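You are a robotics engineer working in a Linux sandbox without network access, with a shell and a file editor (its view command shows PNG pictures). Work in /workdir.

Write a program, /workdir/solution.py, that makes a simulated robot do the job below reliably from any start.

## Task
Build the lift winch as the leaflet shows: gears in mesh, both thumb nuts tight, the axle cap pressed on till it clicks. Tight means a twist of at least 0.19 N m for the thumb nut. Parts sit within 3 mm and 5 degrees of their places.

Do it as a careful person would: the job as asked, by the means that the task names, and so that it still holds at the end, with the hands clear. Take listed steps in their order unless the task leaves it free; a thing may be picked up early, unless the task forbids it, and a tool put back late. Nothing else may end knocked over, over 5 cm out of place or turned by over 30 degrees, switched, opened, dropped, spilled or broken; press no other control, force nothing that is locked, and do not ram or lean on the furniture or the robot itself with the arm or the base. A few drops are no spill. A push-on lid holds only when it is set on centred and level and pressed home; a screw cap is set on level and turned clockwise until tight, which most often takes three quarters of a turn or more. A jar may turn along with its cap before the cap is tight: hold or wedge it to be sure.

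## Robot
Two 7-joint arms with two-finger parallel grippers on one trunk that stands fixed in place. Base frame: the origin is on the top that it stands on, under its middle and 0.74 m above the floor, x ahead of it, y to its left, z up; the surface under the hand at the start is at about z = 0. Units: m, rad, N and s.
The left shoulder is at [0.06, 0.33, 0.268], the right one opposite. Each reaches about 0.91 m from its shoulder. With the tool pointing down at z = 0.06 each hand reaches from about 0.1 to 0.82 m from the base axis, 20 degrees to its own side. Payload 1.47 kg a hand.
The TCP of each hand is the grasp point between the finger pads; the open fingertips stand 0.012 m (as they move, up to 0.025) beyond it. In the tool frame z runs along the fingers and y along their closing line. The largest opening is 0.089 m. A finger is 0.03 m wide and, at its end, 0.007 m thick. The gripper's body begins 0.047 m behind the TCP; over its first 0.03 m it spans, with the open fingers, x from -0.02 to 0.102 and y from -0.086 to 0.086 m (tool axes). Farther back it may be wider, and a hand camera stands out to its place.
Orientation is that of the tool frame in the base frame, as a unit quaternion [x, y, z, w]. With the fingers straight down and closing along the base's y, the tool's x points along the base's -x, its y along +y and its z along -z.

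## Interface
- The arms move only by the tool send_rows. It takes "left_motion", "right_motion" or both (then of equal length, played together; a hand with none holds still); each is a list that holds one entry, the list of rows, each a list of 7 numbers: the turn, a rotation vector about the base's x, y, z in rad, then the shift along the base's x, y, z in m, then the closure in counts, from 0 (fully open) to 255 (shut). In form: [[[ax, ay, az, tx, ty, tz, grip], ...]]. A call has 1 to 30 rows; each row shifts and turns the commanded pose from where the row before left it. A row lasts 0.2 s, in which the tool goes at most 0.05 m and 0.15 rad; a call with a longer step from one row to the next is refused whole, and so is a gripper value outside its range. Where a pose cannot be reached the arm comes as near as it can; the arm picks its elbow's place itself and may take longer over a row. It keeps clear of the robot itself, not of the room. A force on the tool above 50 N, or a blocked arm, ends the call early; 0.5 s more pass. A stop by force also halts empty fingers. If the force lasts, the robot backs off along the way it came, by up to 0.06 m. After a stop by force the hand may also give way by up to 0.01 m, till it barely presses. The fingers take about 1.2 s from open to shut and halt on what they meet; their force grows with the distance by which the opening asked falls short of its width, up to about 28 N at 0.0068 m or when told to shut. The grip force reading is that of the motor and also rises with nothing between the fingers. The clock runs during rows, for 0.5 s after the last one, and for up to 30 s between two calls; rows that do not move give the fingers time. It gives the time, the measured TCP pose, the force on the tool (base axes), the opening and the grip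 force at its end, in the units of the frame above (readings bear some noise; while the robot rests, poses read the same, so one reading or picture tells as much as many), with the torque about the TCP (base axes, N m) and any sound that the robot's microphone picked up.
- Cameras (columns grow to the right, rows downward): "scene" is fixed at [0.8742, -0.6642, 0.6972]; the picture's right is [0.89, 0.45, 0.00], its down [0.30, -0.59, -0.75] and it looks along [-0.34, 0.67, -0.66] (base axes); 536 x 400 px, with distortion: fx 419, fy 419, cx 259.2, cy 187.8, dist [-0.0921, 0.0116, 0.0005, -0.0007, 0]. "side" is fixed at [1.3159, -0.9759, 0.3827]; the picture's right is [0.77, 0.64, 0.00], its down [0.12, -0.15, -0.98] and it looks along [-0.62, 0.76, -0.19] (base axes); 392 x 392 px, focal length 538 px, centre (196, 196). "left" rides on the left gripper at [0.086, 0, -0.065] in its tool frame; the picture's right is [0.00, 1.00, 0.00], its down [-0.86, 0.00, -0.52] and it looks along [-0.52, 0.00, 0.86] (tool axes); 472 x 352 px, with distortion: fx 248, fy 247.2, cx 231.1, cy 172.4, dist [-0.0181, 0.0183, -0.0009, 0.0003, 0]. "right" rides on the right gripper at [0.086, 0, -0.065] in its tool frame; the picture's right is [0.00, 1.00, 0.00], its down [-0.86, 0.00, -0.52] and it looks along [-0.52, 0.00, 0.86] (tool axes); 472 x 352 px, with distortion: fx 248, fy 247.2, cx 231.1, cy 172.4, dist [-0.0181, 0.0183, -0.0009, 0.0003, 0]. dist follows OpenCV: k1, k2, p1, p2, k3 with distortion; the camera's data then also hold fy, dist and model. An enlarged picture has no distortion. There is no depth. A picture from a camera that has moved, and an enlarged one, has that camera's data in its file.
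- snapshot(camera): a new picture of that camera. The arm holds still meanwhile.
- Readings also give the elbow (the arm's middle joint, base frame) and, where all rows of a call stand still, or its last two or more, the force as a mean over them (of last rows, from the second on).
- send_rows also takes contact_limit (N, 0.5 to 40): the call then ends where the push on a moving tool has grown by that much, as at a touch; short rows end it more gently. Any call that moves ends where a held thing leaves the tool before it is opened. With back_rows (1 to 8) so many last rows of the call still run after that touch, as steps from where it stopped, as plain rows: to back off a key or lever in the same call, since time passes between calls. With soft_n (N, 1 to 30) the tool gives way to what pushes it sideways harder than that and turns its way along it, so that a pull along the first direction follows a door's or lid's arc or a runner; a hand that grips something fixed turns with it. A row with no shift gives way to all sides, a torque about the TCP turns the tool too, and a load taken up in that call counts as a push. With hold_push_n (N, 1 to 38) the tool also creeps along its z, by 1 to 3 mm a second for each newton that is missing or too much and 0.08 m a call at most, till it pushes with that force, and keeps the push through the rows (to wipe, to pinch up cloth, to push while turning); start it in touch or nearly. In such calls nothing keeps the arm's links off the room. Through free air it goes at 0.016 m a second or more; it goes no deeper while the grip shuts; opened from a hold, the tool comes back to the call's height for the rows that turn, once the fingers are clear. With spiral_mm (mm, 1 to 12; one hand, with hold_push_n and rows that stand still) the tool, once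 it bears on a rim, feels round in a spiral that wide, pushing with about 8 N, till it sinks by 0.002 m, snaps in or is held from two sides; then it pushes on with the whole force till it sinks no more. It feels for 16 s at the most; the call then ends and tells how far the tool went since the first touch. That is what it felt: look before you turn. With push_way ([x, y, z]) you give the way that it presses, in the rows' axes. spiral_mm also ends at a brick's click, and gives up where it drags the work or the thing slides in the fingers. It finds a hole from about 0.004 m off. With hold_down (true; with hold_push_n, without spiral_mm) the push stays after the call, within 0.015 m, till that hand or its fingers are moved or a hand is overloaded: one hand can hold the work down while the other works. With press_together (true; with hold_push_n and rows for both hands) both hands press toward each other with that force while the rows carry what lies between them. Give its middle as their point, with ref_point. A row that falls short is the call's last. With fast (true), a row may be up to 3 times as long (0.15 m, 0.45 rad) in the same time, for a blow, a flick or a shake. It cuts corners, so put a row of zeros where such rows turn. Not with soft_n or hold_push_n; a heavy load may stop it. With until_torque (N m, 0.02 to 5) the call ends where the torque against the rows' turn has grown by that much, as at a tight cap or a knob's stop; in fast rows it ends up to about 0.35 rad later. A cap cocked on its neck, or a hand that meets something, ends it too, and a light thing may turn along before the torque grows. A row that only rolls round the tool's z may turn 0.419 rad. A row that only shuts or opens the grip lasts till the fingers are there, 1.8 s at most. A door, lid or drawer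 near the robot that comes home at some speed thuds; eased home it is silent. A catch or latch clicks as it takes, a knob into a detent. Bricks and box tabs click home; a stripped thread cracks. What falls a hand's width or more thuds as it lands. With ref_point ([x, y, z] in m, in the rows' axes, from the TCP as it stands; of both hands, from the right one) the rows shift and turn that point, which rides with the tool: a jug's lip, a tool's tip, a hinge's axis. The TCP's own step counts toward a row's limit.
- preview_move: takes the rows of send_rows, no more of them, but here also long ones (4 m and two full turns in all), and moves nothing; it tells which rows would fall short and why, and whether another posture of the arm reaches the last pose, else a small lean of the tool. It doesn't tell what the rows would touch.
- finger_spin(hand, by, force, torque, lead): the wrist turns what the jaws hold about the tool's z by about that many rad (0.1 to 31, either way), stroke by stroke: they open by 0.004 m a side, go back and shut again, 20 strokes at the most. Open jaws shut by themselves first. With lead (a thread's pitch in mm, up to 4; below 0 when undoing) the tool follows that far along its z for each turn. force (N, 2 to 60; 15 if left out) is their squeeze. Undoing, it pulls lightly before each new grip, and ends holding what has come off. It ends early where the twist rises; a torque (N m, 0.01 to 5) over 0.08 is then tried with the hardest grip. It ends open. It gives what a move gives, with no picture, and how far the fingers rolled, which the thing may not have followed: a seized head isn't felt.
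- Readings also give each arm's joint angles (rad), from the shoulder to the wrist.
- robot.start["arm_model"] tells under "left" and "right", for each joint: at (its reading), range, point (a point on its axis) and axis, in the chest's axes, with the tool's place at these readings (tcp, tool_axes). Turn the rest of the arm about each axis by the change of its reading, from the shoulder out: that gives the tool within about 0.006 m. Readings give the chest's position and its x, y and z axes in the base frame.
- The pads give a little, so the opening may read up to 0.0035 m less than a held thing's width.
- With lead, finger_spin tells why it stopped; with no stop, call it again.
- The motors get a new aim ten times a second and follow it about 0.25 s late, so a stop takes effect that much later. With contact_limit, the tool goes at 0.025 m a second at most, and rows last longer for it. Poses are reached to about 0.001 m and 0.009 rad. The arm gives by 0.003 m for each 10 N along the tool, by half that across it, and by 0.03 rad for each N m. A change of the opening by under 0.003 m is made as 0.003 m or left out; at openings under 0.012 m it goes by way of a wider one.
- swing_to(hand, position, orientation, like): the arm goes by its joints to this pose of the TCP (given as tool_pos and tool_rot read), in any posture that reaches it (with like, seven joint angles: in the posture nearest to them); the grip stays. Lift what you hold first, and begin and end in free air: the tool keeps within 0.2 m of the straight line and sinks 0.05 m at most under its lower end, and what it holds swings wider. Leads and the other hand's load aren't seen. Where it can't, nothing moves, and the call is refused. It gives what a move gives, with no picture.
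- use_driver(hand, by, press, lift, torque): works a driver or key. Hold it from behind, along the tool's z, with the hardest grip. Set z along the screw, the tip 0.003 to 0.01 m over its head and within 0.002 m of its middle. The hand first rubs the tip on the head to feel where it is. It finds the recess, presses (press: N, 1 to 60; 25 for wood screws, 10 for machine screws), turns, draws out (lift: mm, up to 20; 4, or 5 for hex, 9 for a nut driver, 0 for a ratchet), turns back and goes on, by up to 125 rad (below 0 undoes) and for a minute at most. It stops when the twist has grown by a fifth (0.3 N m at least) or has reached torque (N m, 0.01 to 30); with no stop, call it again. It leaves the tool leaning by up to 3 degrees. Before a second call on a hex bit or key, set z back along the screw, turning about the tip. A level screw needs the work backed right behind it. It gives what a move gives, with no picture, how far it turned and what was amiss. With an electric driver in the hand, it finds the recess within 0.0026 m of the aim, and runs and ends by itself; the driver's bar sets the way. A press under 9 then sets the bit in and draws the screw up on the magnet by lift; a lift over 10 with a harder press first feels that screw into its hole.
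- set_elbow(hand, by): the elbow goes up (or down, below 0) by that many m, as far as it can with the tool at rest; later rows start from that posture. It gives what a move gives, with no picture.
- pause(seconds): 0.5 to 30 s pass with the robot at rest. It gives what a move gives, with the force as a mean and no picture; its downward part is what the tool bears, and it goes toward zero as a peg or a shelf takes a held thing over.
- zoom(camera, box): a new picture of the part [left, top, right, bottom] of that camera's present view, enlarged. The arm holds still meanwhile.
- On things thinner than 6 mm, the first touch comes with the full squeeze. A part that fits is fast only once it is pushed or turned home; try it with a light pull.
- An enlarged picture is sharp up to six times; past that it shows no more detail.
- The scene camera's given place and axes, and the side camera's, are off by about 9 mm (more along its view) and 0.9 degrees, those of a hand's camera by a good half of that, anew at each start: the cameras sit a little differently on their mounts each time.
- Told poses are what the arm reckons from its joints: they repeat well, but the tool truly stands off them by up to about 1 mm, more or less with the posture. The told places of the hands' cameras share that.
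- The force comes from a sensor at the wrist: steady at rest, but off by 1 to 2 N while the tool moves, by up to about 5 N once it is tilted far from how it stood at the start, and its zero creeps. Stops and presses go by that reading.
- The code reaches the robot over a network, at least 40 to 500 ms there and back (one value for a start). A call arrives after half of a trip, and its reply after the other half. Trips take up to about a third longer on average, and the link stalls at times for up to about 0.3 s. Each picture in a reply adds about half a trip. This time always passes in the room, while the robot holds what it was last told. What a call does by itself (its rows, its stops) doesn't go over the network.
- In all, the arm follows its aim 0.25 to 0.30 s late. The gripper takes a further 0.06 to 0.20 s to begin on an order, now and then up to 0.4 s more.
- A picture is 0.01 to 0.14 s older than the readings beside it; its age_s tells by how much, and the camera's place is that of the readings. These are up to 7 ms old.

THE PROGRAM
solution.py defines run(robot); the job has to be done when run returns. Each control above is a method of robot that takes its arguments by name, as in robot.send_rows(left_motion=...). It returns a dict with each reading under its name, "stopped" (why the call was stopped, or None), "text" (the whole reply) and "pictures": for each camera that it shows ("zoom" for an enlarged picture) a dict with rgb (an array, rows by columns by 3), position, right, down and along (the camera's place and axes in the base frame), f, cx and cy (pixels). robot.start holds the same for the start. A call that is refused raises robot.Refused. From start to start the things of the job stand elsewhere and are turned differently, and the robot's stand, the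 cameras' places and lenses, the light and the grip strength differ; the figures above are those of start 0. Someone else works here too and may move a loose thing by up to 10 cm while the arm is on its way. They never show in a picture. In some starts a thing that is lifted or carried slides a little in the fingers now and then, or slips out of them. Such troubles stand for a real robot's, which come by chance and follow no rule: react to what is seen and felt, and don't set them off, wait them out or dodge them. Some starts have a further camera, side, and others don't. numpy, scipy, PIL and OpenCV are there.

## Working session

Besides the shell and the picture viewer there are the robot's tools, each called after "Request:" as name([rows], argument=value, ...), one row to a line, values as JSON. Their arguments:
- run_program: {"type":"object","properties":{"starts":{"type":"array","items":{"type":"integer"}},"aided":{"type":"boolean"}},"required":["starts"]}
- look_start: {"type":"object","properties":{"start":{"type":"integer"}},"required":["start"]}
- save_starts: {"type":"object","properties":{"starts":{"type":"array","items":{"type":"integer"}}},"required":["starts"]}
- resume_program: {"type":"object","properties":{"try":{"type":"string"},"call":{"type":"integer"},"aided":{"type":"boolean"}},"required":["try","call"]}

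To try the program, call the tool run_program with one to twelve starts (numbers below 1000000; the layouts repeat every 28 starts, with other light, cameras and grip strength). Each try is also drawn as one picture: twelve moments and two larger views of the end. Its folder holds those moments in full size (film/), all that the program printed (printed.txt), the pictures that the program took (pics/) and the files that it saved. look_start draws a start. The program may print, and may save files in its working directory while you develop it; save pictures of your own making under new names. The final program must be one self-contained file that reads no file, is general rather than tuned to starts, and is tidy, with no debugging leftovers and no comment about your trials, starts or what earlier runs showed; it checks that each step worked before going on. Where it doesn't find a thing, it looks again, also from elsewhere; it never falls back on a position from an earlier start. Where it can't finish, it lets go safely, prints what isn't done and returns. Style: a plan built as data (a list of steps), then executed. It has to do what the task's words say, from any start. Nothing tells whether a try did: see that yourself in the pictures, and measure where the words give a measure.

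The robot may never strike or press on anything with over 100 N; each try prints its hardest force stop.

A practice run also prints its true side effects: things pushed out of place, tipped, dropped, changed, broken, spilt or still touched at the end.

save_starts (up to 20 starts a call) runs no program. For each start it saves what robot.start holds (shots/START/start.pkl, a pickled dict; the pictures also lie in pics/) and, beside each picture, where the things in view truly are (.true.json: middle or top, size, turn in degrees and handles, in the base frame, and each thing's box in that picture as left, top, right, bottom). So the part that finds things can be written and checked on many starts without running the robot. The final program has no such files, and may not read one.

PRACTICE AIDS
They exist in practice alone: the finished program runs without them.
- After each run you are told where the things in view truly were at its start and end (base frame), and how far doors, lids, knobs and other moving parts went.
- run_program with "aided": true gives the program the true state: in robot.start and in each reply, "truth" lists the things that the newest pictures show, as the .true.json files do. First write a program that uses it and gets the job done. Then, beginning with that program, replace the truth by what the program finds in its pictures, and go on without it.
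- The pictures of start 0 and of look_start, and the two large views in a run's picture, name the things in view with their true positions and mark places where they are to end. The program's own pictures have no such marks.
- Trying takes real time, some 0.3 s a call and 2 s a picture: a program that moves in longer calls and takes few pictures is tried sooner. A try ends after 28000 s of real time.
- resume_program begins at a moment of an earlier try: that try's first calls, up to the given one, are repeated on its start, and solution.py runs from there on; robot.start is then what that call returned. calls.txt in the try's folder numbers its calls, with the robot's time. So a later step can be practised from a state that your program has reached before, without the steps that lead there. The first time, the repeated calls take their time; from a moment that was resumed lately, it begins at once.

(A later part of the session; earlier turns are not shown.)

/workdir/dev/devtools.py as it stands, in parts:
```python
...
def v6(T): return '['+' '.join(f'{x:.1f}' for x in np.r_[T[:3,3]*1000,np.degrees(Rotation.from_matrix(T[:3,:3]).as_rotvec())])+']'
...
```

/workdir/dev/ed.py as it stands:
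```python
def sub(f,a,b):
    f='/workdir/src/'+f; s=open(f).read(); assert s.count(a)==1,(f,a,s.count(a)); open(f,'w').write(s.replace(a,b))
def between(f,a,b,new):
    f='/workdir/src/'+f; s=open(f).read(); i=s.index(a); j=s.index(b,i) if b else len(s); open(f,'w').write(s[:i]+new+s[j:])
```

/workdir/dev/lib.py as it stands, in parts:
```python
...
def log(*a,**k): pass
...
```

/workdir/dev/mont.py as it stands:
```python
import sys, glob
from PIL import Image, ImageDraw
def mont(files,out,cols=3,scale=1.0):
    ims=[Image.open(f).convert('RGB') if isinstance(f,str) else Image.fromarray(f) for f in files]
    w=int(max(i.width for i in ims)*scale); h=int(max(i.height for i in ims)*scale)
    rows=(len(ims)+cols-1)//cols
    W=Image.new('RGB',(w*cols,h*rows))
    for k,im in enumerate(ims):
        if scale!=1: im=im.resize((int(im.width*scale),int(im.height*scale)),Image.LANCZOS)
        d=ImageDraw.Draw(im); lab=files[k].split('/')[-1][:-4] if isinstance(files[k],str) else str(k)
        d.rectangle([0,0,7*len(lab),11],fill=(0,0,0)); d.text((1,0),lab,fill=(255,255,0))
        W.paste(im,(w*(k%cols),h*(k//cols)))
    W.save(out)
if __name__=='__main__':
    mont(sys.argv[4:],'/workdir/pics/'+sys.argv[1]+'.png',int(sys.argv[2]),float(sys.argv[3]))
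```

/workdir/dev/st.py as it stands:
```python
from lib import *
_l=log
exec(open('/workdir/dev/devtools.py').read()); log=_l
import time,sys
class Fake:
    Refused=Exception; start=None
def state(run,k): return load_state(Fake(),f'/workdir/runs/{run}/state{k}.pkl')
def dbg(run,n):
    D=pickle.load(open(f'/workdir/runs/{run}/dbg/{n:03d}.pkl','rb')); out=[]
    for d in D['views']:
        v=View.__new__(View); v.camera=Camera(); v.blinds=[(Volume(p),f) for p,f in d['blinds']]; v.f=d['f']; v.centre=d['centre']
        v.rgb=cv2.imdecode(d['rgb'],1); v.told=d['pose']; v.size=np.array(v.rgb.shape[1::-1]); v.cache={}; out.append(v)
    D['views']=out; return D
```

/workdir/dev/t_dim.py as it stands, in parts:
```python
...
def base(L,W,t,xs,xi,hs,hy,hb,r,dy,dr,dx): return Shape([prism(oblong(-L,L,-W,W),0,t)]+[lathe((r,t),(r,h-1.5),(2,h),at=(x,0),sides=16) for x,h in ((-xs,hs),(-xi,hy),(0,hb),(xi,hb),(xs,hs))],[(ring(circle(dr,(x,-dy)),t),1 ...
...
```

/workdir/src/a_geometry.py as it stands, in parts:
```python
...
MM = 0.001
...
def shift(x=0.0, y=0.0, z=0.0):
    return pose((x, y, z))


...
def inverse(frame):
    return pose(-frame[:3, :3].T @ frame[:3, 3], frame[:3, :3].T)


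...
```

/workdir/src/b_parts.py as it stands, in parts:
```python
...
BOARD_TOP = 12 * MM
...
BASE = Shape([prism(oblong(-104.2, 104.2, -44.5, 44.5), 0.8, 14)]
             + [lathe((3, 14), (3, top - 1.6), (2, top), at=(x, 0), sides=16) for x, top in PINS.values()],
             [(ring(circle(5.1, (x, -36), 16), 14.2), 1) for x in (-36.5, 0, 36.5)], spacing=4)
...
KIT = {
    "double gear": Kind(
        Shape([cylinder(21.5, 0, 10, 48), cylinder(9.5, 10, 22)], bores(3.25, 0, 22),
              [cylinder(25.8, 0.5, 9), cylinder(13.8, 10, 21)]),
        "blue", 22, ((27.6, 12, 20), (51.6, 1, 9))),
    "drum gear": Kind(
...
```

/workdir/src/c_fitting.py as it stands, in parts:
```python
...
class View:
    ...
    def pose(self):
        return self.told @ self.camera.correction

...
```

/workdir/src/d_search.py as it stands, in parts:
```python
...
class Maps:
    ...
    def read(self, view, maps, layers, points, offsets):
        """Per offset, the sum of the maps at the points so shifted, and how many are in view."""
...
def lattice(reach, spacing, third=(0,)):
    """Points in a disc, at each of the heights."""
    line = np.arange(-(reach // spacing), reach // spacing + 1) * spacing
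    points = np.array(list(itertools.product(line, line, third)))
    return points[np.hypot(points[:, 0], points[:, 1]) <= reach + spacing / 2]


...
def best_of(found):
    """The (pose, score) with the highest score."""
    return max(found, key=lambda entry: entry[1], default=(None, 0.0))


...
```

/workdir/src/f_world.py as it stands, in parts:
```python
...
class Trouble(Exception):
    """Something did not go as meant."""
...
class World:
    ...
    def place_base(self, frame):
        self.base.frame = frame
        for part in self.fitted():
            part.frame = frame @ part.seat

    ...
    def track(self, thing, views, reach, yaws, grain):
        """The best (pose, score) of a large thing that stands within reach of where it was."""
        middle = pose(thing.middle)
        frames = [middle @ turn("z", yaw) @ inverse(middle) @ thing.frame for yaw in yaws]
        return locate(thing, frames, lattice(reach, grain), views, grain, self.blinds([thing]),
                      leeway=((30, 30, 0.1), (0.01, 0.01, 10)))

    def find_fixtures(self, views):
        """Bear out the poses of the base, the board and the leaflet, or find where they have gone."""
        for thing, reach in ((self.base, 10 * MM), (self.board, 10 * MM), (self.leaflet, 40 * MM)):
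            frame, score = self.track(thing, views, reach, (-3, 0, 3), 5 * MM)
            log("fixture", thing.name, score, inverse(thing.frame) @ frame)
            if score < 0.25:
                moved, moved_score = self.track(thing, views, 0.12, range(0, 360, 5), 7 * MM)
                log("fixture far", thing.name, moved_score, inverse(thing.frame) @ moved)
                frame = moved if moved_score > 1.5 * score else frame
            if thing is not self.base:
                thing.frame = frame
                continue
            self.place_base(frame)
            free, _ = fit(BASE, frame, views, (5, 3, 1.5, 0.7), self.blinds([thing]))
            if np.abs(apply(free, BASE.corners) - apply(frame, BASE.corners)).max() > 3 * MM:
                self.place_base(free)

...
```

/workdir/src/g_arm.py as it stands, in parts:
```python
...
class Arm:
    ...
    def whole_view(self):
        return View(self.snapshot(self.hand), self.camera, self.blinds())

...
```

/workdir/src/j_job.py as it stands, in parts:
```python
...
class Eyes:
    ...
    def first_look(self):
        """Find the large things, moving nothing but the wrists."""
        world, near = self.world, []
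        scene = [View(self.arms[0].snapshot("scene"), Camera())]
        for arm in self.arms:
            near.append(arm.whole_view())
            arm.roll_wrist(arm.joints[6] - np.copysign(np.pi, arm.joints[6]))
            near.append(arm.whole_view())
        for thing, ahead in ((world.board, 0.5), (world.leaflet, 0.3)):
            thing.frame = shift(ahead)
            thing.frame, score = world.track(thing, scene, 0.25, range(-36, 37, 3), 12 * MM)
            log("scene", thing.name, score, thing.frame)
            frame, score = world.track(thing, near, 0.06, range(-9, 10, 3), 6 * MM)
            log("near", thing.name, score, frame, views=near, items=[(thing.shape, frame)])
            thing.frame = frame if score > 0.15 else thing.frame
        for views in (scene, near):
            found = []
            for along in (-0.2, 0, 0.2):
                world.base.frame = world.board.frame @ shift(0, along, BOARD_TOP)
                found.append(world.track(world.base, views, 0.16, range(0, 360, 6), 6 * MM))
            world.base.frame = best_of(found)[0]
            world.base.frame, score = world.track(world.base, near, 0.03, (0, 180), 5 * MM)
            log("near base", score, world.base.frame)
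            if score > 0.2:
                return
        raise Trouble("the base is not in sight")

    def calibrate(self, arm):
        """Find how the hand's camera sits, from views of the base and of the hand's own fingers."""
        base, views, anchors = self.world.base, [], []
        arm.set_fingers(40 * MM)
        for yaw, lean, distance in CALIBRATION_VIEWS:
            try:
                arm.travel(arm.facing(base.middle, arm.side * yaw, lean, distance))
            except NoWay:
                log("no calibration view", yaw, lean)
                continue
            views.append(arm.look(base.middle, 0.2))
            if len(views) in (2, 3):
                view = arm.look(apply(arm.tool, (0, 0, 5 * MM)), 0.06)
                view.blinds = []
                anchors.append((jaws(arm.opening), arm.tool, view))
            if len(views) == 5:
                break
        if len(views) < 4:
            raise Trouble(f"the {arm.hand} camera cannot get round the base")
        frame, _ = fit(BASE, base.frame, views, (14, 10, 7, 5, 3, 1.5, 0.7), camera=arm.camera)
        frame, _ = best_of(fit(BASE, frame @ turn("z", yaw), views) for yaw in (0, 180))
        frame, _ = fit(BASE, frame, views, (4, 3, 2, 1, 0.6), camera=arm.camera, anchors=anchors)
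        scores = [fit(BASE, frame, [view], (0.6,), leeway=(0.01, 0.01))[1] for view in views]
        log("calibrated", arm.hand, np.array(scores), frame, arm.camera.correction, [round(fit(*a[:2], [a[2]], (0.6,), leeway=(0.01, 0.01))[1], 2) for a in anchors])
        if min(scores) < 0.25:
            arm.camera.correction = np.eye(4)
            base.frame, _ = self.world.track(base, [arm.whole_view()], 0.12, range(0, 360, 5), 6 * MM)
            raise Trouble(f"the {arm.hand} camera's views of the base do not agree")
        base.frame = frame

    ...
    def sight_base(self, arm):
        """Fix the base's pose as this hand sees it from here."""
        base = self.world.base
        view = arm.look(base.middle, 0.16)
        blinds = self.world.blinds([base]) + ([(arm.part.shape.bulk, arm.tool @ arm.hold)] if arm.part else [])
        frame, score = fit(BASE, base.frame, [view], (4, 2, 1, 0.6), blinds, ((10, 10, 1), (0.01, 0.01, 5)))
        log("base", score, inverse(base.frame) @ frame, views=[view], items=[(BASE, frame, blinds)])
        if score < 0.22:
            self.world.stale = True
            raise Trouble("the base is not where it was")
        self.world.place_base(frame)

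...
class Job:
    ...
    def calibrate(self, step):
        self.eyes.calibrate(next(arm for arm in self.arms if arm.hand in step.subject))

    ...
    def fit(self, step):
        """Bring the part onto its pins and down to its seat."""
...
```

Request:
run_program(starts=[3,9,8,38,40])

```text
start 3: the program ran to its end; ended at 1105 s after 522 calls; force stops 0; side effects: none; picture: runs/035_start3/film.png
truly, at the start (base frame, m): winch base middle [0.465, -0.07, 0.061], turned 90.0 degrees; double gear middle [0.581, -0.332, 0.023], turned 76.0 degrees; drive pinion middle [0.668, -0.043, 0.049], turned -56.0 degrees; brass collar middle [0.598, -0.209, 0.018], turned 80.0 degrees; drum gear middle [0.35, -0.339, 0.015], turned -39.0 degrees; string drum middle [0.56, -0.425, 0.014], turned -29.0 degrees; white spacer middle [0.609, 0.191, 0.026], turned 136.0 degrees; black pillar middle [0.359, 0.058, 0.026], turned -157.0 degrees; black pillar middle [0.362, 0.227, 0.026], turned 58.0 degrees; top plate middle [0.6, -0.07, 0.025], turned 90.0 degrees; winch crank middle [0.658, -0.366, 0.029], turned -172.0 degrees; thumb nut middle [0.568, 0.137, 0.018], turned -18.0 degrees; thumb nut middle [0.351, 0.17, 0.006], turned 69.0 degrees; axle cap middle [0.614, 0.07, 0.019], turned -79.0 degrees; winch project board middle [0.525, -0.07, 0.011], turned 90.0 degrees; winch leaflet middle [0.219, -0.056, 0.133], turned 90.0 degrees
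truly, at the end (base frame, m): winch base middle [0.465, -0.07, 0.061], turned 90.0 degrees; double gear middle [0.465, -0.069, 0.037], turned -34.0 degrees; drive pinion middle [0.465, -0.106, 0.063], turned 1.0 degrees; brass collar middle [0.464, -0.034, 0.032], turned 67.0 degrees; drum gear middle [0.465, -0.033, 0.047], turned -132.0 degrees; string drum middle [0.465, -0.033, 0.062], turned -40.0 degrees; white spacer middle [0.465, -0.07, 0.062], turned -93.0 degrees; black pillar middle [0.465, -0.155, 0.051], turned 121.0 degrees; black pillar middle [0.465, 0.015, 0.051], turned 85.0 degrees; top plate middle [0.465, -0.07, 0.081], turned 90.0 degrees; winch crank middle [0.477, -0.106, 0.104], turned 1.0 degrees; thumb nut middle [0.465, -0.155, 0.09], turned -170.0 degrees; thumb nut middle [0.465, 0.015, 0.09], turned 9.0 degrees; axle cap middle [0.465, -0.106, 0.107], turned -109.0 degrees; orange t-shirt middle [0.18, -0.544, 0.039], its own corners (two of the hem, then the upper outer ends) [[0.185, -0.463, 0.006], [0.203, -0.539, 0.005], [0.082, -0.56, 0.005], [0.253, -0.483, 0.007]], the middle of its top edge [0.128, -0.636, 0.006], 17% lying open; wash tub middle [0.17, -0.535, 0.043], turned 90.0 degrees
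done
real 2144 MB 580

start 9: the program ran to its end; ended at 1323 s after 666 calls; force stops 0; side effects: none; picture: runs/035_start9/film.png
truly, at the start (base frame, m): winch base middle [0.44, -0.11, 0.061], turned -123.0 degrees; double gear middle [0.45, -0.277, 0.023], turned 147.0 degrees; drive pinion middle [0.472, -0.358, 0.049], turned -129.0 degrees; brass collar middle [0.682, -0.155, 0.007], turned 89.0 degrees; drum gear middle [0.354, -0.331, 0.015], turned -58.0 degrees; string drum middle [0.549, -0.423, 0.014], turned -123.0 degrees; white spacer middle [0.443, 0.282, 0.014], turned -41.0 degrees; black pillar middle [0.476, 0.074, 0.038], turned 60.0 degrees; black pillar middle [0.378, 0.202, 0.038], turned 4.0 degrees; top plate middle [0.6, -0.07, 0.025], turned 90.0 degrees; winch crank middle [0.655, -0.274, 0.029], turned -120.0 degrees; thumb nut middle [0.688, -0.055, 0.006], turned -148.0 degrees; thumb nut middle [0.367, 0.159, 0.011], turned -156.0 degrees; axle cap middle [0.612, 0.07, 0.019], turned 78.0 degrees; winch project board middle [0.525, -0.07, 0.011], turned 90.0 degrees; winch leaflet middle [0.198, -0.047, 0.133], turned 80.0 degrees
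truly, at the end (base frame, m): winch base middle [0.44, -0.11, 0.061], turned -123.0 degrees; double gear middle [0.44, -0.11, 0.037], turned -37.0 degrees; drive pinion middle [0.46, -0.079, 0.063], turned -120.0 degrees; brass collar middle [0.42, -0.141, 0.032], turned -124.0 degrees; drum gear middle [0.421, -0.141, 0.047], turned -13.0 degrees; string drum middle [0.421, -0.14, 0.062], turned 80.0 degrees; white spacer middle [0.44, -0.11, 0.062], turned -106.0 degrees; black pillar middle [0.486, -0.038, 0.051], turned 64.0 degrees; black pillar middle [0.395, -0.182, 0.051], turned -42.0 degrees; top plate middle [0.441, -0.109, 0.081], turned -123.0 degrees; winch crank middle [0.449, -0.073, 0.104], turned 150.0 degrees; thumb nut middle [0.486, -0.038, 0.09], turned -38.0 degrees; thumb nut middle [0.394, -0.182, 0.09], turned -38.0 degrees; axle cap middle [0.46, -0.079, 0.107], turned -162.0 degrees; orange t-shirt middle [0.18, -0.544, 0.039], its own corners (two of the hem, then the upper outer ends) [[0.185, -0.463, 0.006], [0.203, -0.539, 0.005], [0.082, -0.56, 0.005], [0.253, -0.483, 0.007]], the middle of its top edge [0.128, -0.636, 0.006], 17% lying open; wash tub middle [0.17, -0.535, 0.043], turned 90.0 degrees
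fit: string drum (red): the string drum is no longer under the hand
fit: string drum (red): the string drum is not where it was seen
done
real 2368 MB 584

start 8: the program ran to its end; ended at 1124 s after 559 calls; force stops 0; side effects: none; picture: runs/035_start8/film.png
truly, at the start (base frame, m): winch base middle [0.465, -0.07, 0.061], turned 90.0 degrees; double gear middle [0.403, -0.243, 0.023], turned 11.0 degrees; drive pinion middle [0.378, -0.068, 0.049], turned -45.0 degrees; brass collar middle [0.271, -0.367, 0.006], turned 111.0 degrees; drum gear middle [0.588, -0.263, 0.021], turned 68.0 degrees; string drum middle [0.539, -0.337, 0.026], turned 23.0 degrees; white spacer middle [0.473, 0.245, 0.026], turned -130.0 degrees; black pillar middle [0.44, 0.121, 0.038], turned -97.0 degrees; black pillar middle [0.602, 0.205, 0.038], turned -129.0 degrees; top plate middle [0.6, -0.07, 0.025], turned 90.0 degrees; winch crank middle [0.674, -0.347, 0.029], turned 135.0 degrees; thumb nut middle [0.552, 0.086, 0.018], turned 131.0 degrees; thumb nut middle [0.516, 0.314, 0.006], turned 112.0 degrees; axle cap middle [0.693, 0.153, 0.007], turned 79.0 degrees; winch leaflet middle [0.198, 0.016, 0.133], turned 81.0 degrees; winch project board middle [0.525, -0.07, 0.011], turned 90.0 degrees
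truly, at the end (base frame, m): winch base middle [0.465, -0.07, 0.061], turned 90.0 degrees; double gear middle [0.465, -0.07, 0.037], turned 160.0 degrees; drive pinion middle [0.465, -0.106, 0.063], turned -176.0 degrees; drum gear middle [0.465, -0.034, 0.047], turned -153.0 degrees; string drum middle [0.465, -0.034, 0.062], turned -158.0 degrees; white spacer middle [0.466, -0.07, 0.062], turned -56.0 degrees; black pillar middle [0.466, -0.155, 0.051], turned 29.0 degrees; black pillar middle [0.465, 0.015, 0.051], turned -56.0 degrees; top plate middle [0.465, -0.07, 0.081], turned 90.0 degrees; winch crank middle [0.477, -0.106, 0.104], turned 4.0 degrees; thumb nut middle [0.465, -0.155, 0.09], turned -103.0 degrees; thumb nut middle [0.465, 0.015, 0.09], turned -37.0 degrees; axle cap middle [0.465, -0.106, 0.107], turned -65.0 degrees; orange t-shirt middle [0.18, -0.544, 0.039], its own corners (two of the hem, then the upper outer ends) [[0.185, -0.463, 0.006], [0.203, -0.539, 0.005], [0.082, -0.56, 0.005], [0.253, -0.483, 0.007]], the middle of its top edge [0.128, -0.636, 0.006], 17% lying open; wash tub middle [0.17, -0.535, 0.043], turned 90.0 degrees; shirt tray middle [0.41, 0.29, -0.103], turned 90.0 degrees
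fit: black pillar (front stud): the black pillar slipped out of the fingers
done
real 1911 MB 600

start 38: the program ran to its end; ended at 1172 s after 621 calls; force stops 0; side effects: none; picture: runs/035_start38/film.png
truly, at the start (base frame, m): winch base middle [0.465, -0.07, 0.061], turned 90.0 degrees; double gear middle [0.388, -0.244, 0.023], turned -104.0 degrees; drive pinion middle [0.563, -0.268, 0.049], turned -92.0 degrees; brass collar middle [0.38, -0.331, 0.018], turned -1.0 degrees; drum gear middle [0.466, -0.326, 0.021], turned -65.0 degrees; string drum middle [0.554, -0.384, 0.026], turned 155.0 degrees; white spacer middle [0.442, 0.275, 0.007], turned -5.0 degrees; black pillar middle [0.383, 0.114, 0.038], turned -169.0 degrees; black pillar middle [0.47, 0.173, 0.038], turned -175.0 degrees; top plate middle [0.6, -0.07, 0.025], turned 90.0 degrees; winch crank middle [0.631, -0.341, 0.029], turned 142.0 degrees; thumb nut middle [0.67, 0.055, 0.018], turned 36.0 degrees; thumb nut middle [0.354, 0.206, 0.006], turned -61.0 degrees; axle cap middle [0.697, -0.015, 0.007], turned 13.0 degrees; winch leaflet middle [0.223, -0.074, 0.133], turned 87.0 degrees; winch project board middle [0.525, -0.07, 0.011], turned 90.0 degrees
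truly, at the end (base frame, m): winch base middle [0.465, -0.07, 0.061], turned 90.0 degrees; double gear middle [0.465, -0.069, 0.037], turned 179.0 degrees; drive pinion middle [0.465, -0.106, 0.063], turned -89.0 degrees; brass collar middle [0.465, -0.033, 0.032], turned 84.0 degrees; drum gear middle [0.465, -0.033, 0.047], turned -134.0 degrees; string drum middle [0.465, -0.033, 0.062], turned -134.0 degrees; white spacer middle [0.465, -0.069, 0.062], turned -116.0 degrees; black pillar middle [0.466, -0.154, 0.051], turned -75.0 degrees; black pillar middle [0.464, 0.016, 0.051], turned -46.0 degrees; top plate middle [0.465, -0.07, 0.081], turned 90.0 degrees; winch crank middle [0.477, -0.106, 0.104], turned 1.0 degrees; thumb nut middle [0.465, -0.155, 0.09], turned -94.0 degrees; thumb nut middle [0.464, 0.015, 0.09], turned -93.0 degrees; axle cap middle [0.465, -0.106, 0.107], turned -21.0 degrees; orange t-shirt middle [0.18, -0.544, 0.039], its own corners (two of the hem, then the upper outer ends) [[0.185, -0.463, 0.006], [0.203, -0.539, 0.005], [0.082, -0.56, 0.005], [0.253, -0.483, 0.007]], the middle of its top edge [0.128, -0.636, 0.006], 17% lying open; wash tub middle [0.17, -0.535, 0.043], turned 90.0 degrees
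calibrate: left camera: the left camera's views of the base do not agree
fit: drum gear (red): the drum gear is no longer under the hand
fit: drum gear (red): the drum gear is not where it was seen
done
real 2026 MB 614

start 40: the program ran to its end; ended at 1210 s after 626 calls; force stops 0; side effects: none; picture: runs/035_start40/film.png
truly, at the start (base frame, m): winch base middle [0.463, -0.15, 0.061], turned -178.0 degrees; double gear middle [0.438, -0.049, 0.023], turned 83.0 degrees; drive pinion middle [0.651, -0.236, 0.049], turned -113.0 degrees; brass collar middle [0.659, -0.325, 0.018], turned -13.0 degrees; drum gear middle [0.452, -0.364, 0.021], turned -108.0 degrees; string drum middle [0.523, -0.37, 0.026], turned -10.0 degrees; white spacer middle [0.357, 0.253, 0.014], turned 176.0 degrees; black pillar middle [0.478, 0.116, 0.038], turned -83.0 degrees; black pillar middle [0.461, 0.22, 0.038], turned 41.0 degrees; top plate middle [0.6, -0.07, 0.025], turned 90.0 degrees; winch crank middle [0.688, -0.125, 0.025], turned 143.0 degrees; thumb nut middle [0.551, 0.103, 0.018], turned 60.0 degrees; thumb nut middle [0.351, 0.166, 0.006], turned -97.0 degrees; axle cap middle [0.693, 0.043, 0.007], turned 174.0 degrees; winch leaflet middle [0.232, -0.097, 0.133], turned 92.0 degrees; winch project board middle [0.525, -0.07, 0.011], turned 90.0 degrees
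truly, at the end (base frame, m): winch base middle [0.463, -0.15, 0.061], turned -178.0 degrees; double gear middle [0.463, -0.15, 0.037], turned 124.0 degrees; drive pinion middle [0.5, -0.149, 0.063], turned 2.0 degrees; brass collar middle [0.427, -0.151, 0.032], turned -65.0 degrees; drum gear middle [0.427, -0.151, 0.047], turned -61.0 degrees; string drum middle [0.427, -0.15, 0.062], turned -61.0 degrees; white spacer middle [0.463, -0.15, 0.062], turned -146.0 degrees; black pillar middle [0.549, -0.147, 0.051], turned -22.0 degrees; black pillar middle [0.378, -0.153, 0.051], turned 23.0 degrees; top plate middle [0.464, -0.15, 0.081], turned -178.0 degrees; winch crank middle [0.499, -0.137, 0.104], turned 92.0 degrees; thumb nut middle [0.548, -0.147, 0.09], turned 57.0 degrees; thumb nut middle [0.378, -0.153, 0.09], turned 114.0 degrees; axle cap middle [0.5, -0.148, 0.107], turned -108.0 degrees; orange t-shirt middle [0.18, -0.544, 0.039], its own corners (two of the hem, then the upper outer ends) [[0.185, -0.463, 0.006], [0.203, -0.539, 0.005], [0.082, -0.56, 0.005], [0.253, -0.483, 0.007]], the middle of its top edge [0.128, -0.636, 0.006], 17% lying open; wash tub middle [0.17, -0.535, 0.043], turned 90.0 degrees
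fit: white spacer (blue): the white spacer slipped out of the fingers
done
real 2142 MB 598
```

```bash
cd /workdir && grep -E "LEANT|REFUSED|pop|thud|crack" runs/035_*/log.txt | cut -c1-200; echo; dev/lg 035_start38 220 | head -16; echo; for r in 035_start3 035_start8 035_start9 035_start38 035_start40 034_start7; do echo $r; dev/lg $r 150 | sed -n '/===== 17/,$p' | grep -E "turn read|lowered|reached|gauged|pressed|HEARD"; done; for r in runs/035_start*; do awk '/=====/{if(s)printf "%s:%d ",s,t; s=$4; t=0} / touch /{t++} END{print ""}' $r/log.txt; done
```

```text
runs/035_start40/log.txt:361s c262 HEARD thud, thud swing_to

0s c0 ===== 0 find: board, leaflet and base
7s c7 scene project board 0.4609 [535.0 -47.4 0 0 0 0]
7s c7 near project board 0.3466 [528.4 -69.1 0 0 0 0.7] #1
7s c7 scene leaflet 0.4642 [339.5 -54.7 0 0 0 -2.5]
7s c7 near leaflet 0.3866 [314.8 -75.1 0 0 0 -2.0] #2
7s c7 near base 0.235 [466.3 -67.9 12.0 0 0 90.7]
7s c7 ===== 1 calibrate: left camera
23s c21 calibrated left [0.52 0.63 0.62 0.63 0.23] [465.8 -69.2 9.9 0 -0.1 90.0] [-2.3 -1.5 2.3 0.2 0.1 0.3] [0.31, 0.41]
23s c22 TROUBLE the left camera's views of the base do not agree
39s c36 calibrated left [0.58 0.62 0.47 0.66 0.62] [465.6 -69.3 11.7 -0.2 0 90.3] [-2.9 -0.5 1.4 0.2 0.2 0.1] [0.2, 0.57]
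39s c36 ===== 2 calibrate: right camera
57s c51 calibrated right [0.57 0.62 0.57 0.56 0.5 ] [466.1 -69.7 11.1 -0.4 -0.2 90.0] [1.8 -1.3 -6.0 0.2 0.1 0.4] [0.43, 0.22]
57s c51 ===== 3 survey: parts
86s c96 fixture winch base 0.543 [-0.1 -0.7 0 0 0 0]
86s c96 fixture project board 0.4856 [-2.0 -0.8 -0.1 0 0 -0.6]
86s c96 fixture leaflet 0.6118 [6.0 -2.8 0 0 0 -0.6]

035_start3
987s c441 turn read 0.4764 [-34.9 0.8 13.6 0 0 13.9] #78
1042s c477 lowered 0 6 [-36.2 2.9 74.9 0.2 0.1 -74.5] [-0.4 -0.3  1.3]
1044s c478 reached True [-36.7 3.2 74.8 0.2 -0.2 -89.7]
1046s c482 gauged winch crank 0.4547 [-36.7 -2.3 77.9 0 0 -88.8] #84
1084s c506 lowered 0 6 [-37.0 -0.2 90.4 -0.1 0.3 -119.9] [0.3 0.4 0.9]
1084s c506 reached True [-37.0 -0.2 90.4 -0.1 0.3 -119.9]
1086s c510 gauged axle cap 0.5433 [-36.6 0 90.4 0 0 -118.9] #90
1098s c516 HEARD snap send_rows
1098s c516 pressed 15 [0.5 -0.6 -1.0 0.1 0.2 0] [-4.   4.5 15.3]
1102s c521 gauged axle cap 0.5141 [-36.6 0 89.2 0 0 -1.0] #93
035_start8
1005s c485 turn read 0.3871 [-37.5 0.2 12.3 0 0 -146.8] #81
1050s c511 lowered 0 6 [-36.2 0.2 74.4 0.3 0.5 -56.9] [ 0.  -0.6  0.1]
1052s c512 reached True [-36.2 0.1 74.3 0 0.5 -89.8]
1055s c516 gauged winch crank 0.4236 [-36.8 0.3 75.1 0 0 -86.1] #87
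1092s c539 lowered 0 6 [-36.8 -0.3 89.5 0 0.6 119.7] [-0.3  0.9  0.7]
1092s c539 reached True [-36.8 -0.3 89.5 0 0.6 119.7]
1094s c543 gauged axle cap 0.4888 [-37.0 -0.1 90.0 0 0 119.7] #93
1109s c550 pressed 15 [-0.3 0.9 -0.3 0 -0.3 -0.1] [-4.   5.2 14.2]
1113s c551 HEARD snap send_rows
1113s c551 pressed 28 [-0.3 1.1 0.5 -0.5 -0.5 0] [-7.2  8.4 27.3]
1118s c557 gauged axle cap 0.5841 [-36.4 0 88.0 0 0 -0.3] #96
035_start9
1217s c590 turn read 0.3888 [-35.6 -1.3 12.6 0 0 -64.9] #91
1258s c620 lowered 0 6 [-36.7 -0.6 74.7 -0.2 -0.1 -65.1] [-1.4 -0.6  0.7]
1259s c621 reached True [-36.6 -0.8 74.7 -0.1 0.1 -89.9]
1262s c625 gauged winch crank 0.6374 [-36.8 -0.3 75.8 0 0 -87.1] #97
1298s c648 lowered 0 6 [-36.7 0.2 90.0 -0.1 -0.3 -120.1] [-1.   1.   0.5]
1298s c648 reached True [-36.7 0.2 90.0 -0.1 -0.3 -120.1]
1300s c652 gauged axle cap 0.5256 [-36.6 -0.2 90.2 0 0 -120.6] #103
1316s c660 HEARD snap send_rows
1316s c660 pressed 15 [0.5 1.2 0.2 -0.2 0.4 0.2] [-6.   5.3 14.9]
1319s c665 gauged axle cap 0.5019 [-36.4 0.1 88.8 0 0 0.1] #106
035_start38
1030s c534 turn read 0.472 [-36.8 0.2 13.3 0.1 0 -178.0] #85
1068s c558 lowered 0 6 [-35.9 -0.8 74.8 0.4 -0.1 -88.4] [ 0.  -0.8  0.8]
1069s c559 reached True [-36.2 -0.5 74.8 0.3 -0.2 -89.8]
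1071s c563 gauged winch crank 0.6092 [-36.4 -0.5 76.4 0 0 -89.2] #91
1148s c604 lowered 0 6 [-36.1 -0.2 89.7 0.2 0.2 -135.1] [-0.2 -1.2  1.1]
1148s c604 reached True [-36.1 -0.2 89.7 0.2 0.2 -135.1]
1151s c608 gauged axle cap 0.5494 [-36.9 0.1 89.3 0 0 -136.5] #100
1165s c615 HEARD snap send_rows
1165s c615 pressed 15 [0.5 1.3 -0.6 0.2 0.1 -0.2] [-3.8  4.6 14.8]
1168s c620 gauged axle cap 0.5374 [-36.6 -0.1 87.9 0 0 -1.2] #103
035_start40
1044s c536 turn read 0.5118 [-36.6 -0.7 13.7 0 0 -23.9] #85
1148s c579 lowered 0 6 [-37.1 -0.5 74.0 0.3 0.3 -114.3] [-0.1  1.7  0.8]
1150s c580 reached True [-36.3 -0.6 74.0 0.2 0 -89.8]
1152s c584 gauged winch crank 0.6319 [-36.3 -0.3 75.5 0 0 -90.3] #94
1186s c608 lowered 0 6 [-36.5 0.3 89.0 0.1 0.3 -89.5] [-0.3  0.5  0.5]
1186s c608 reached True [-36.5 0.3 89.0 0.1 0.3 -89.5]
1188s c612 gauged axle cap 0.5879 [-36.9 0.1 90.1 0 0 -90.7] #100
1203s c620 HEARD snap send_rows
1203s c620 pressed 15 [-0.1 -1.4 0.5 0.4 -0.1 0.1] [-3.9  5.  14.2]
1206s c625 gauged axle cap 0.5747 [-36.3 -0.1 89.2 0 0 1.5] #103
034_start7
932s c494 turn read 0.289 [-35.6 -0.2 13.1 0 0 31.1] #79
963s c515 lowered 0 6 [-36.1 0.3 74.2 -0.2 0 -58.8] [-0.3  0.3  0. ]
965s c516 reached True [-36.1 0.3 74.2 -0.2 0.1 -90.3]
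967s c520 gauged winch crank 0.446 [-36.8 -0.6 76.2 0 0 -86.3] #85
1053s c566 lowered 0 6 [-36.5 0.1 90.1 -0.3 0.3 75.3] [-1.   0.8  1.8]
1053s c566 reached True [-36.5 0.1 90.1 -0.3 0.3 75.3]
1055s c570 gauged axle cap 0.5243 [-36.3 0 89.6 0 0 76.0] #94
1065s c576 HEARD snap send_rows
1065s c576 pressed 15 [-0.3 -1.2 0 0.1 -0.1 -0.1] [-4.7  3.3 15. ]
1068s c581 gauged axle cap 0.5392 [-36.4 0.1 87.9 0 0 1.0] #97
1:0 2:0 3:0 4:1 5:2 6:1 7:1 8:1 9:1 10:1 11:1 12:1 13:1 14:0 15:1 16:0 17:6 18:1 
1:0 2:0 3:0 4:1 5:1 6:1 7:1 8:1 9:1 10:1 11:1 12:1 13:1 14:0 15:1 16:0 17:1 18:1 
1:0 2:0 3:0 4:1 5:1 6:1 7:1 8:1 9:1 10:1 11:1 12:1 13:1 14:0 15:1 16:0 17:1 18:1 
1:0 2:0 3:0 4:1 5:1 6:1 7:1 8:1 9:1 10:1 11:1 12:1 13:1 14:0 15:1 16:0 17:1 18:1 
1:0 2:0 3:0 4:3 5:1 6:1 7:1 8:1 9:1 10:1 11:1 12:1 13:1 14:0 15:1 16:0 17:4 18:1 
```

```bash
cd /workdir && grep -h -E "near base" runs/03[0345]_*/log.txt | awk '{printf "%s ",$5}'; echo; grep -h -E "near leaflet" runs/03[0345]_*/log.txt | awk '{printf "%s ",$5}'; echo;  grep -h -E "near project" runs/03[0345]_*/log.txt | awk '{printf "%s ",$6}'; echo; dev/lg 035_start3 170 | sed -n '/===== 17/,/===== 18/p'; grep -h -E "^[0-9]+s c[0-9]+ base " runs/03[45]_*/log.txt | awk '{print $4}' | sort -n | head -12 | tr '\n' ' '; python dev/mont.py a 3 1.2 runs/035_start3/dbg/08[1-4]_0*.jpg runs/034_start4/dbg/086_0*.jpg runs/034_start4/dbg/092_0*.jpg
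```

```text
0.3195 0.3674 0.224 0.289 0.2422 0.3688 0.2941 0.1584 0.411 0.2363 0.2309 0.3024 0.3115 0.3133 0.2528 0.3032 0.235 0.2926 0.4011 0.2525 
0.4891 0.5445 0.493 0.2975 0.4638 0.5446 0.385 0.2739 0.3961 0.4756 0.3189 0.4114 0.4136 0.4269 0.3863 0.3866 0.4411 0.5197 0.5217 
0.4095 0.3223 0.2136 0.3408 0.3387 0.3508 0.3401 0.3931 0.3103 0.3378 0.3731 0.3816 0.3884 0.2778 0.3738 0.3466 0.3052 0.4722 0.2718 
978s c436 ===== 17 fit: winch crank (yellow)
987s c441 turn read 0.4764 [-34.9 0.8 13.6 0 0 13.9] #78
994s c445 candidates [(1, np.float32(0.62)), (178, np.float32(0.1)), (1, np.float32(0.62)), (166, np.float32(0.3))]
994s c445 inspected winch crank right 0.6197 [668.9 -364.2 11.2 0 0 -172.7] [669.4 -366.1 11.2 -0.5 -0.4 -172.7] #79
994s c445 plan winch crank right 2.652 0.0196 [0 0 30.2 0 180.0 0] [664.9 -364.7 41.4 11.4 -179.6 0] [466.3 -107.4 85.7 0.1 0.1 14.0]
1007s c450 last look 0.5968 [-0.4 0.3 0 0 0 0] #80
1013s c453 gripped winch crank 0.02 0.0196 [-0.1 0.1 0.4 0 0.3 -0.1] [ 0.2 -0.7  0.1]
1022s c459 in hand 0.5938 [-0.9 -0.1 -0.3 0 0.7 0] 0.5952 [-0.9 -0.1 -0.3 0 0.6 -0.2] #81
1022s c460 base 0.2666 [1.3 -0.7 0.8 0 0 0] #82
1026s c463 touch [0 0 0 0 0 0] [-0.5 0.4 11.7 0.1 0 0] 86.65 [-0.4 -0.5  0.7]
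1030s c466 touch [0.5 -0.4 0 0 0 0.3] [-0.5 -0.2 12.3 -0.2 0.2 0.3] 87.27 [-4.5 -1.2  0.8]
1033s c469 touch [1.0 0 0 0 0 -0.5] [-0.4 -0.5 14.2 0.1 0 -0.3] 89.15 [-1.4 -0.1  0.2]
1035s c471 touch [1.3 0.2 0 0 0 0.8] [-0.3 0 14.6 0 0.1 0.8] 89.56 [-2.5 -1.2 -0.6]
1037s c473 touch [1.8 -0.1 0 0 0 -0.8] [-0.4 0.3 17.8 0 0.3 0.6] 92.78 [-1.3 -0.7 -0.1]
1041s c476 touch [-2.6 0 0 0 0 1.6] [-3.2 0.5 2.1 0.1 0 1.6] 77.15 [ 1.3 -0.1  0.1]
1042s c477 lowered 0 6 [-36.2 2.9 74.9 0.2 0.1 -74.5] [-0.4 -0.3  1.3]
1044s c478 reached True [-36.7 3.2 74.8 0.2 -0.2 -89.7]
1046s c481 base 0.6881 [0.3 2.4 -0.4 0 0 0] #83
1046s c482 gauged winch crank 0.4547 [-36.7 -2.3 77.9 0 0 -88.8] #84
1046s c482 ===== 18 fit: axle cap (yellow)
0.2666 0.4342 0.4538 0.4636 0.4933 0.496 0.5037 0.5127 0.5141 0.5162 0.5164 0.5253 
```

View /workdir/pics/a.png

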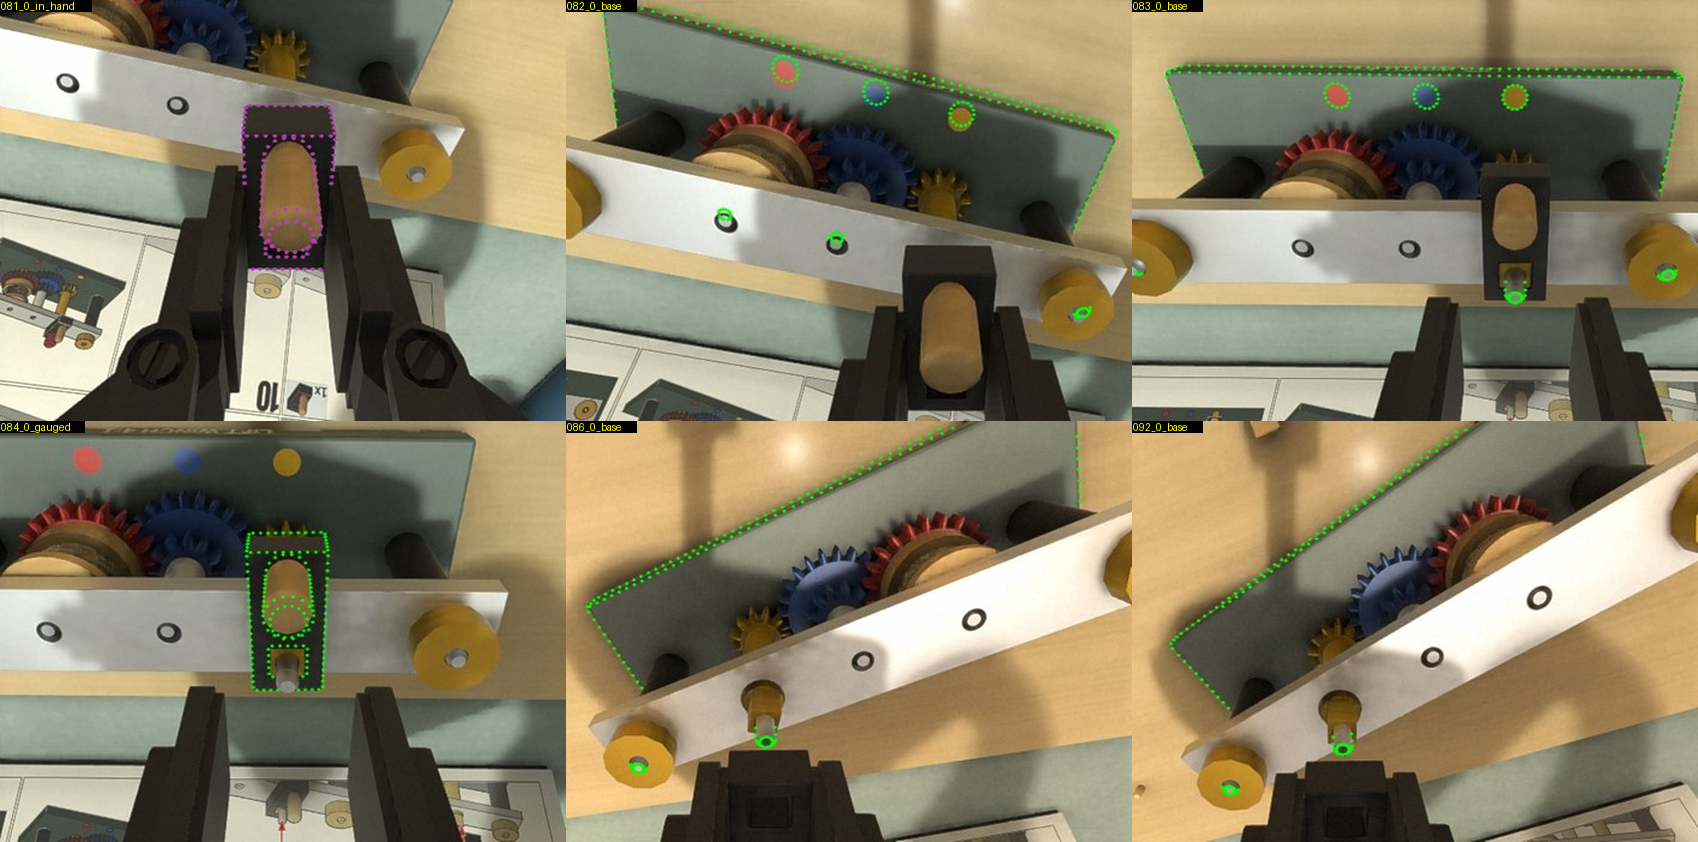

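```bash
cd /workdir/dev && export OMP_NUM_THREADS=1 OPENBLAS_NUM_THREADS=1 && cat > tmp.py <<'EOF'
from ed import *
sub('j_job.py','''        frame, score = fit(BASE, base.frame, [view], (4, 2, 1, 0.6), blinds, ((10, 10, 1), (0.01, 0.01, 5)))
''','''        starts = [((0, 0, 0), (4, 2, 1, 0.6)), *((offset, (2, 1, 0.6)) for offset in lattice(2 * MM, 2 * MM))]
        frame, score = best_of(fit(BASE, base.frame @ pose(offset), [view], reaches, blinds,
                                   ((10, 10, 1), (0.01, 0.01, 5))) for offset, reaches in starts)
''')
between('j_job.py','''        for views in (scene, near):
            found = []''','''    def calibrate(self, arm)''','''        for views, least in ((scene, 0.2), (near, 0.12)):
            world.find_base(views)
            world.base.frame, score = world.track(world.base, near, 0.03, (0, 180), 5 * MM)
            log("near base", score, world.base.frame)
            if score > least:
                return
        raise Trouble("the base is not in sight")

''')
sub('j_job.py','''            base.frame, _ = self.world.track(base, [arm.whole_view()], 0.12, range(0, 360, 5), 6 * MM)
''','''            if np.median(scores) < 0.25:
                self.world.find_base([arm.whole_view(), arm.other.whole_view()])
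''')
sub('f_world.py','''    def find_fixtures(self, views):''','''    def find_base(self, views):
        """Look for the base all over the board."""
        found = []
        for along in (-0.2, 0, 0.2):
            self.base.frame = self.board.frame @ shift(0, along, BOARD_TOP)
            found.append(self.track(self.base, views, 0.16, range(0, 360, 6), 6 * MM))
        self.base.frame = best_of(found)[0]

    def find_fixtures(self, views):''')
EOF
python tmp.py; cat > tmp.py <<'EOF'
exec(open('/workdir/dev/st.py').read())
import glob,re
print(len(lattice(2*MM,2*MM)))
for run in ('035_start3','034_start4','035_start40'):
    L=open(f'/workdir/runs/{run}/log.txt').read().split('\n'); k=0
    for l in L:
        m=re.search(r'===== (\d+)',l)
        if m: k=int(m.group(1))
        m=re.search(r' base (0\.\d+) .*#(\d+)',l)
        if m and k>=12 and 'fixture' not in l:
            D=dbg(run,int(m.group(2))); j=state(run,k); w=j.world; F=D['items'][0]; w.place_base(F); v=D['views'][0]
            blinds=w.blinds([w.base])+[(KIT[n].shape.bulk,t@h) for t,o,h,n in D['arms'] if n]
            t0=time.time()
            starts = [((0, 0, 0), (4, 2, 1, 0.6)), *((offset, (2, 1, 0.6)) for offset in lattice(2 * MM, 2 * MM))]
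            R=[fit(BASE,F@pose(o),[v],r,blinds,((10,10,1),(.01,.01,5))) for o,r in starts]; f,s=best_of(R)
            print(run,k,m.group(1),round(float(R[0][1]),2),round(float(s),2),v6(inverse(F)@f),f'{time.time()-t0:.1f}s')
EOF
python tmp.py; sed -n '/^def fit/,/^def [a-eg-z]/p' ../src/c_fitting.py
```

```text
9
035_start3 12 0.6162 0.56 0.56 [-0.0 0.0 0.0 0.0 0.0 0.0] 0.1s
035_start3 12 0.65 0.57 0.57 [0.0 -0.0 -0.1 -0.0 0.0 0.0] 0.2s
035_start3 13 0.6036 0.58 0.59 [-0.0 0.0 -0.2 -0.0 0.0 0.0] 0.1s
035_start3 13 0.5893 0.47 0.47 [0.1 0.1 -0.2 -0.0 0.0 0.0] 0.1s
035_start3 14 0.6024 0.58 0.58 [0.0 0.0 -0.1 -0.0 0.0 -0.0] 0.1s
035_start3 14 0.5345 0.53 0.54 [-0.0 -0.1 0.0 -0.0 0.0 0.0] 0.1s
035_start3 15 0.603 0.55 0.55 [-0.0 0.0 0.3 -0.0 -0.0 -0.0] 0.1s
035_start3 15 0.6409 0.55 0.55 [0.0 -0.0 0.1 -0.0 0.0 0.0] 0.1s
035_start3 16 0.6306 0.62 0.62 [0.0 -0.0 0.0 -0.0 0.0 0.0] 0.1s
035_start3 16 0.5472 0.65 0.66 [-0.1 -0.1 -0.3 -0.0 0.0 0.1] 0.1s
035_start3 17 0.2666 0.29 0.67 [0.1 2.6 0.0 -0.0 0.0 -0.0] 0.1s
035_start3 17 0.6881 0.66 0.66 [-0.0 0.0 -0.1 0.0 0.0 -0.0] 0.2s
035_start3 18 0.6068 0.6 0.6 [-0.0 -0.0 0.0 -0.0 0.0 0.0] 0.2s
035_start3 18 0.627 0.55 0.55 [-0.0 -0.0 0.0 -0.0 0.0 0.0] 0.2s
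035_start3 19 0.7283 0.64 0.65 [0.0 0.0 -0.2 -0.0 0.0 -0.0] 0.1s
035_start3 19 0.638 0.56 0.59 [0.0 0.0 -0.1 -0.0 0.0 -0.0] 0.1s
034_start4 12 0.6775 0.64 0.64 [0.0 0.0 -0.1 -0.0 -0.0 0.0] 0.1s
034_start4 12 0.6658 0.6 0.6 [-0.0 -0.0 -0.0 0.0 0.0 -0.0] 0.1s
034_start4 13 0.6258 0.62 0.62 [-0.0 0.1 0.1 0.0 0.0 0.0] 0.1s
034_start4 13 0.6707 0.59 0.59 [-0.0 0.0 0.1 -0.0 -0.0 0.0] 0.1s
034_start4 14 0.6666 0.67 0.67 [0.0 -0.0 -0.1 0.0 -0.0 0.0] 0.2s
034_start4 14 0.6449 0.64 0.64 [-0.0 0.0 0.0 0.0 -0.0 0.0] 0.1s
034_start4 15 0.5164 0.49 0.49 [-0.0 -0.0 0.0 0.0 0.0 0.0] 0.2s
034_start4 15 0.5427 0.47 0.47 [-0.1 0.1 -0.4 0.0 0.0 -0.0] 0.1s
034_start4 16 0.6031 0.6 0.6 [0.0 0.0 0.0 0.0 0.0 0.0] 0.1s
034_start4 16 0.7638 0.75 0.75 [0.0 0.0 0.0 0.0 -0.0 -0.0] 0.1s
034_start4 17 0.4342 0.43 0.58 [-0.1 -1.1 -0.2 0.0 0.0 -0.8] 0.1s
034_start4 17 0.4636 0.48 0.62 [-0.6 -1.5 -0.7 0.0 0.0 -0.6] 0.1s
034_start4 17 0.6279 0.62 0.62 [-0.0 0.0 -0.0 0.0 0.0 -0.0] 0.1s
034_start4 18 0.6354 0.63 0.64 [0.0 0.1 0.1 0.0 -0.0 -0.0] 0.1s
034_start4 18 0.6622 0.57 0.58 [-0.0 0.0 -0.0 0.0 0.0 -0.0] 0.1s
034_start4 19 0.5983 0.57 0.57 [0.1 0.0 -0.1 0.0 -0.0 0.0] 0.1s
034_start4 19 0.6134 0.6 0.6 [-0.0 -0.0 -0.0 0.0 0.0 0.0] 0.1s
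035_start40 12 0.6545 0.62 0.62 [-0.1 0.0 0.3 0.0 0.0 -0.0] 0.1s
035_start40 12 0.6617 0.58 0.59 [-0.0 -0.0 -0.0 0.0 0.0 0.0] 0.1s
035_start40 13 0.6258 0.61 0.61 [0.0 0.0 -0.1 -0.0 -0.0 0.0] 0.1s
035_start40 13 0.6257 0.53 0.53 [0.1 -0.1 -0.3 -0.0 -0.0 0.1] 0.1s
035_start40 14 0.7286 0.71 0.71 [-0.2 0.1 0.3 0.0 -0.0 -0.0] 0.1s
035_start40 14 0.5784 0.62 0.62 [-0.2 -0.1 -0.3 0.0 0.0 -0.2] 0.1s
035_start40 15 0.6825 0.63 0.63 [0.0 0.0 0.1 0.0 0.0 -0.0] 0.1s
035_start40 15 0.601 0.51 0.51 [-0.0 0.0 -0.1 -0.0 -0.0 0.0] 0.1s
035_start40 16 0.6639 0.65 0.65 [-0.0 0.0 -0.0 -0.0 0.0 -0.0] 0.1s
035_start40 16 0.6573 0.66 0.66 [-0.0 0.0 -0.0 0.0 0.0 -0.0] 0.1s
035_start40 17 0.6769 0.66 0.66 [0.1 0.1 0.1 0.0 0.0 0.0] 0.1s
035_start40 17 0.6514 0.65 0.66 [-0.0 0.0 0.0 0.0 0.0 0.0] 0.1s
035_start40 18 0.5891 0.58 0.58 [0.0 0.0 -0.1 0.0 -0.0 0.0] 0.1s
035_start40 18 0.5976 0.52 0.52 [0.0 0.0 -0.0 0.0 -0.0 0.0] 0.1s
035_start40 19 0.6959 0.66 0.66 [0.0 0.0 0.1 0.0 -0.0 -0.0] 0.1s
035_start40 19 0.5162 0.51 0.67 [-0.2 -0.6 0.0 0.0 0.0 -0.7] 0.1s
def fit(shape, frame, views, reaches=(3, 1.5, 0.7), blinds=(), leeway=(20, 30), axes=np.eye(3),
        camera=None, anchors=()):
    """Move the shape till its edges lie on the pictures' edges, searched within reaches (mm).

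    leeway is how far the first pose may be off, in mm and degrees, as a whole or along and
    about the axes. Given a camera, its correction is fitted too, also to the anchors: known
    (shape, pose, view). Returns the pose and the share of the edges that the pictures bear out.
    """
    first, free, camera = frame, 12 if camera else 6, camera or Camera()
    stiffness = np.diag(np.repeat([1, 1, camera.leeway[0] * MM, np.radians(camera.leeway[1])], 3) ** -2.0)
    for block, spread in ((slice(0, 3), np.multiply(leeway[0], MM)), (slice(3, 6), np.radians(leeway[1]))):
        stiffness[block, block] = axes * spread ** -2.0 @ axes.T
    for reach in reaches:
        matches = [Matches(shape, frame, view, reach * MM, blinds) for view in views]
        matches += [Matches(*anchor, reach * MM, fixed=True) for anchor in anchors]
        matches = [match for match in matches if len(match.points)]
        for narrowing in (0.8, 0.5, 0.35, 0.35):
            middle = apply(frame, shape.middle)
            drift = np.r_[middle - apply(first, shape.middle), rotation_between(first, frame),
                          camera.correction[:3, 3], rotation_between(np.eye(4), camera.correction)]
            curvature, gradient = stiffness.copy(), -stiffness @ drift
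            for match in matches:
                tolerance, place = match.reach * narrowing, frame if match.fixed is None else match.fixed
                errors, trust = match.errors(place, tolerance)
                slopes = match.slopes(place, middle)
                slopes[:, 6:] *= match.view.camera is camera
                weighted = slopes.T * trust / (2 * tolerance) ** 2
                curvature += weighted @ slopes
                gradient += weighted @ errors
            step = np.linalg.solve(curvature[:free, :free], gradient[:free])
            frame = pose(middle) @ nudge(step) @ pose(-middle) @ frame
            if free == 12:
                camera.correction = camera.correction @ nudge(step[6:])
    trust = [match.errors(frame, max(1.2, 0.6 * MM * match.scale))[1] for match in matches if match.fixed is None]
    return frame, float(sum(map(np.sum, trust)) / (sum(map(len, trust)) + 10))
```

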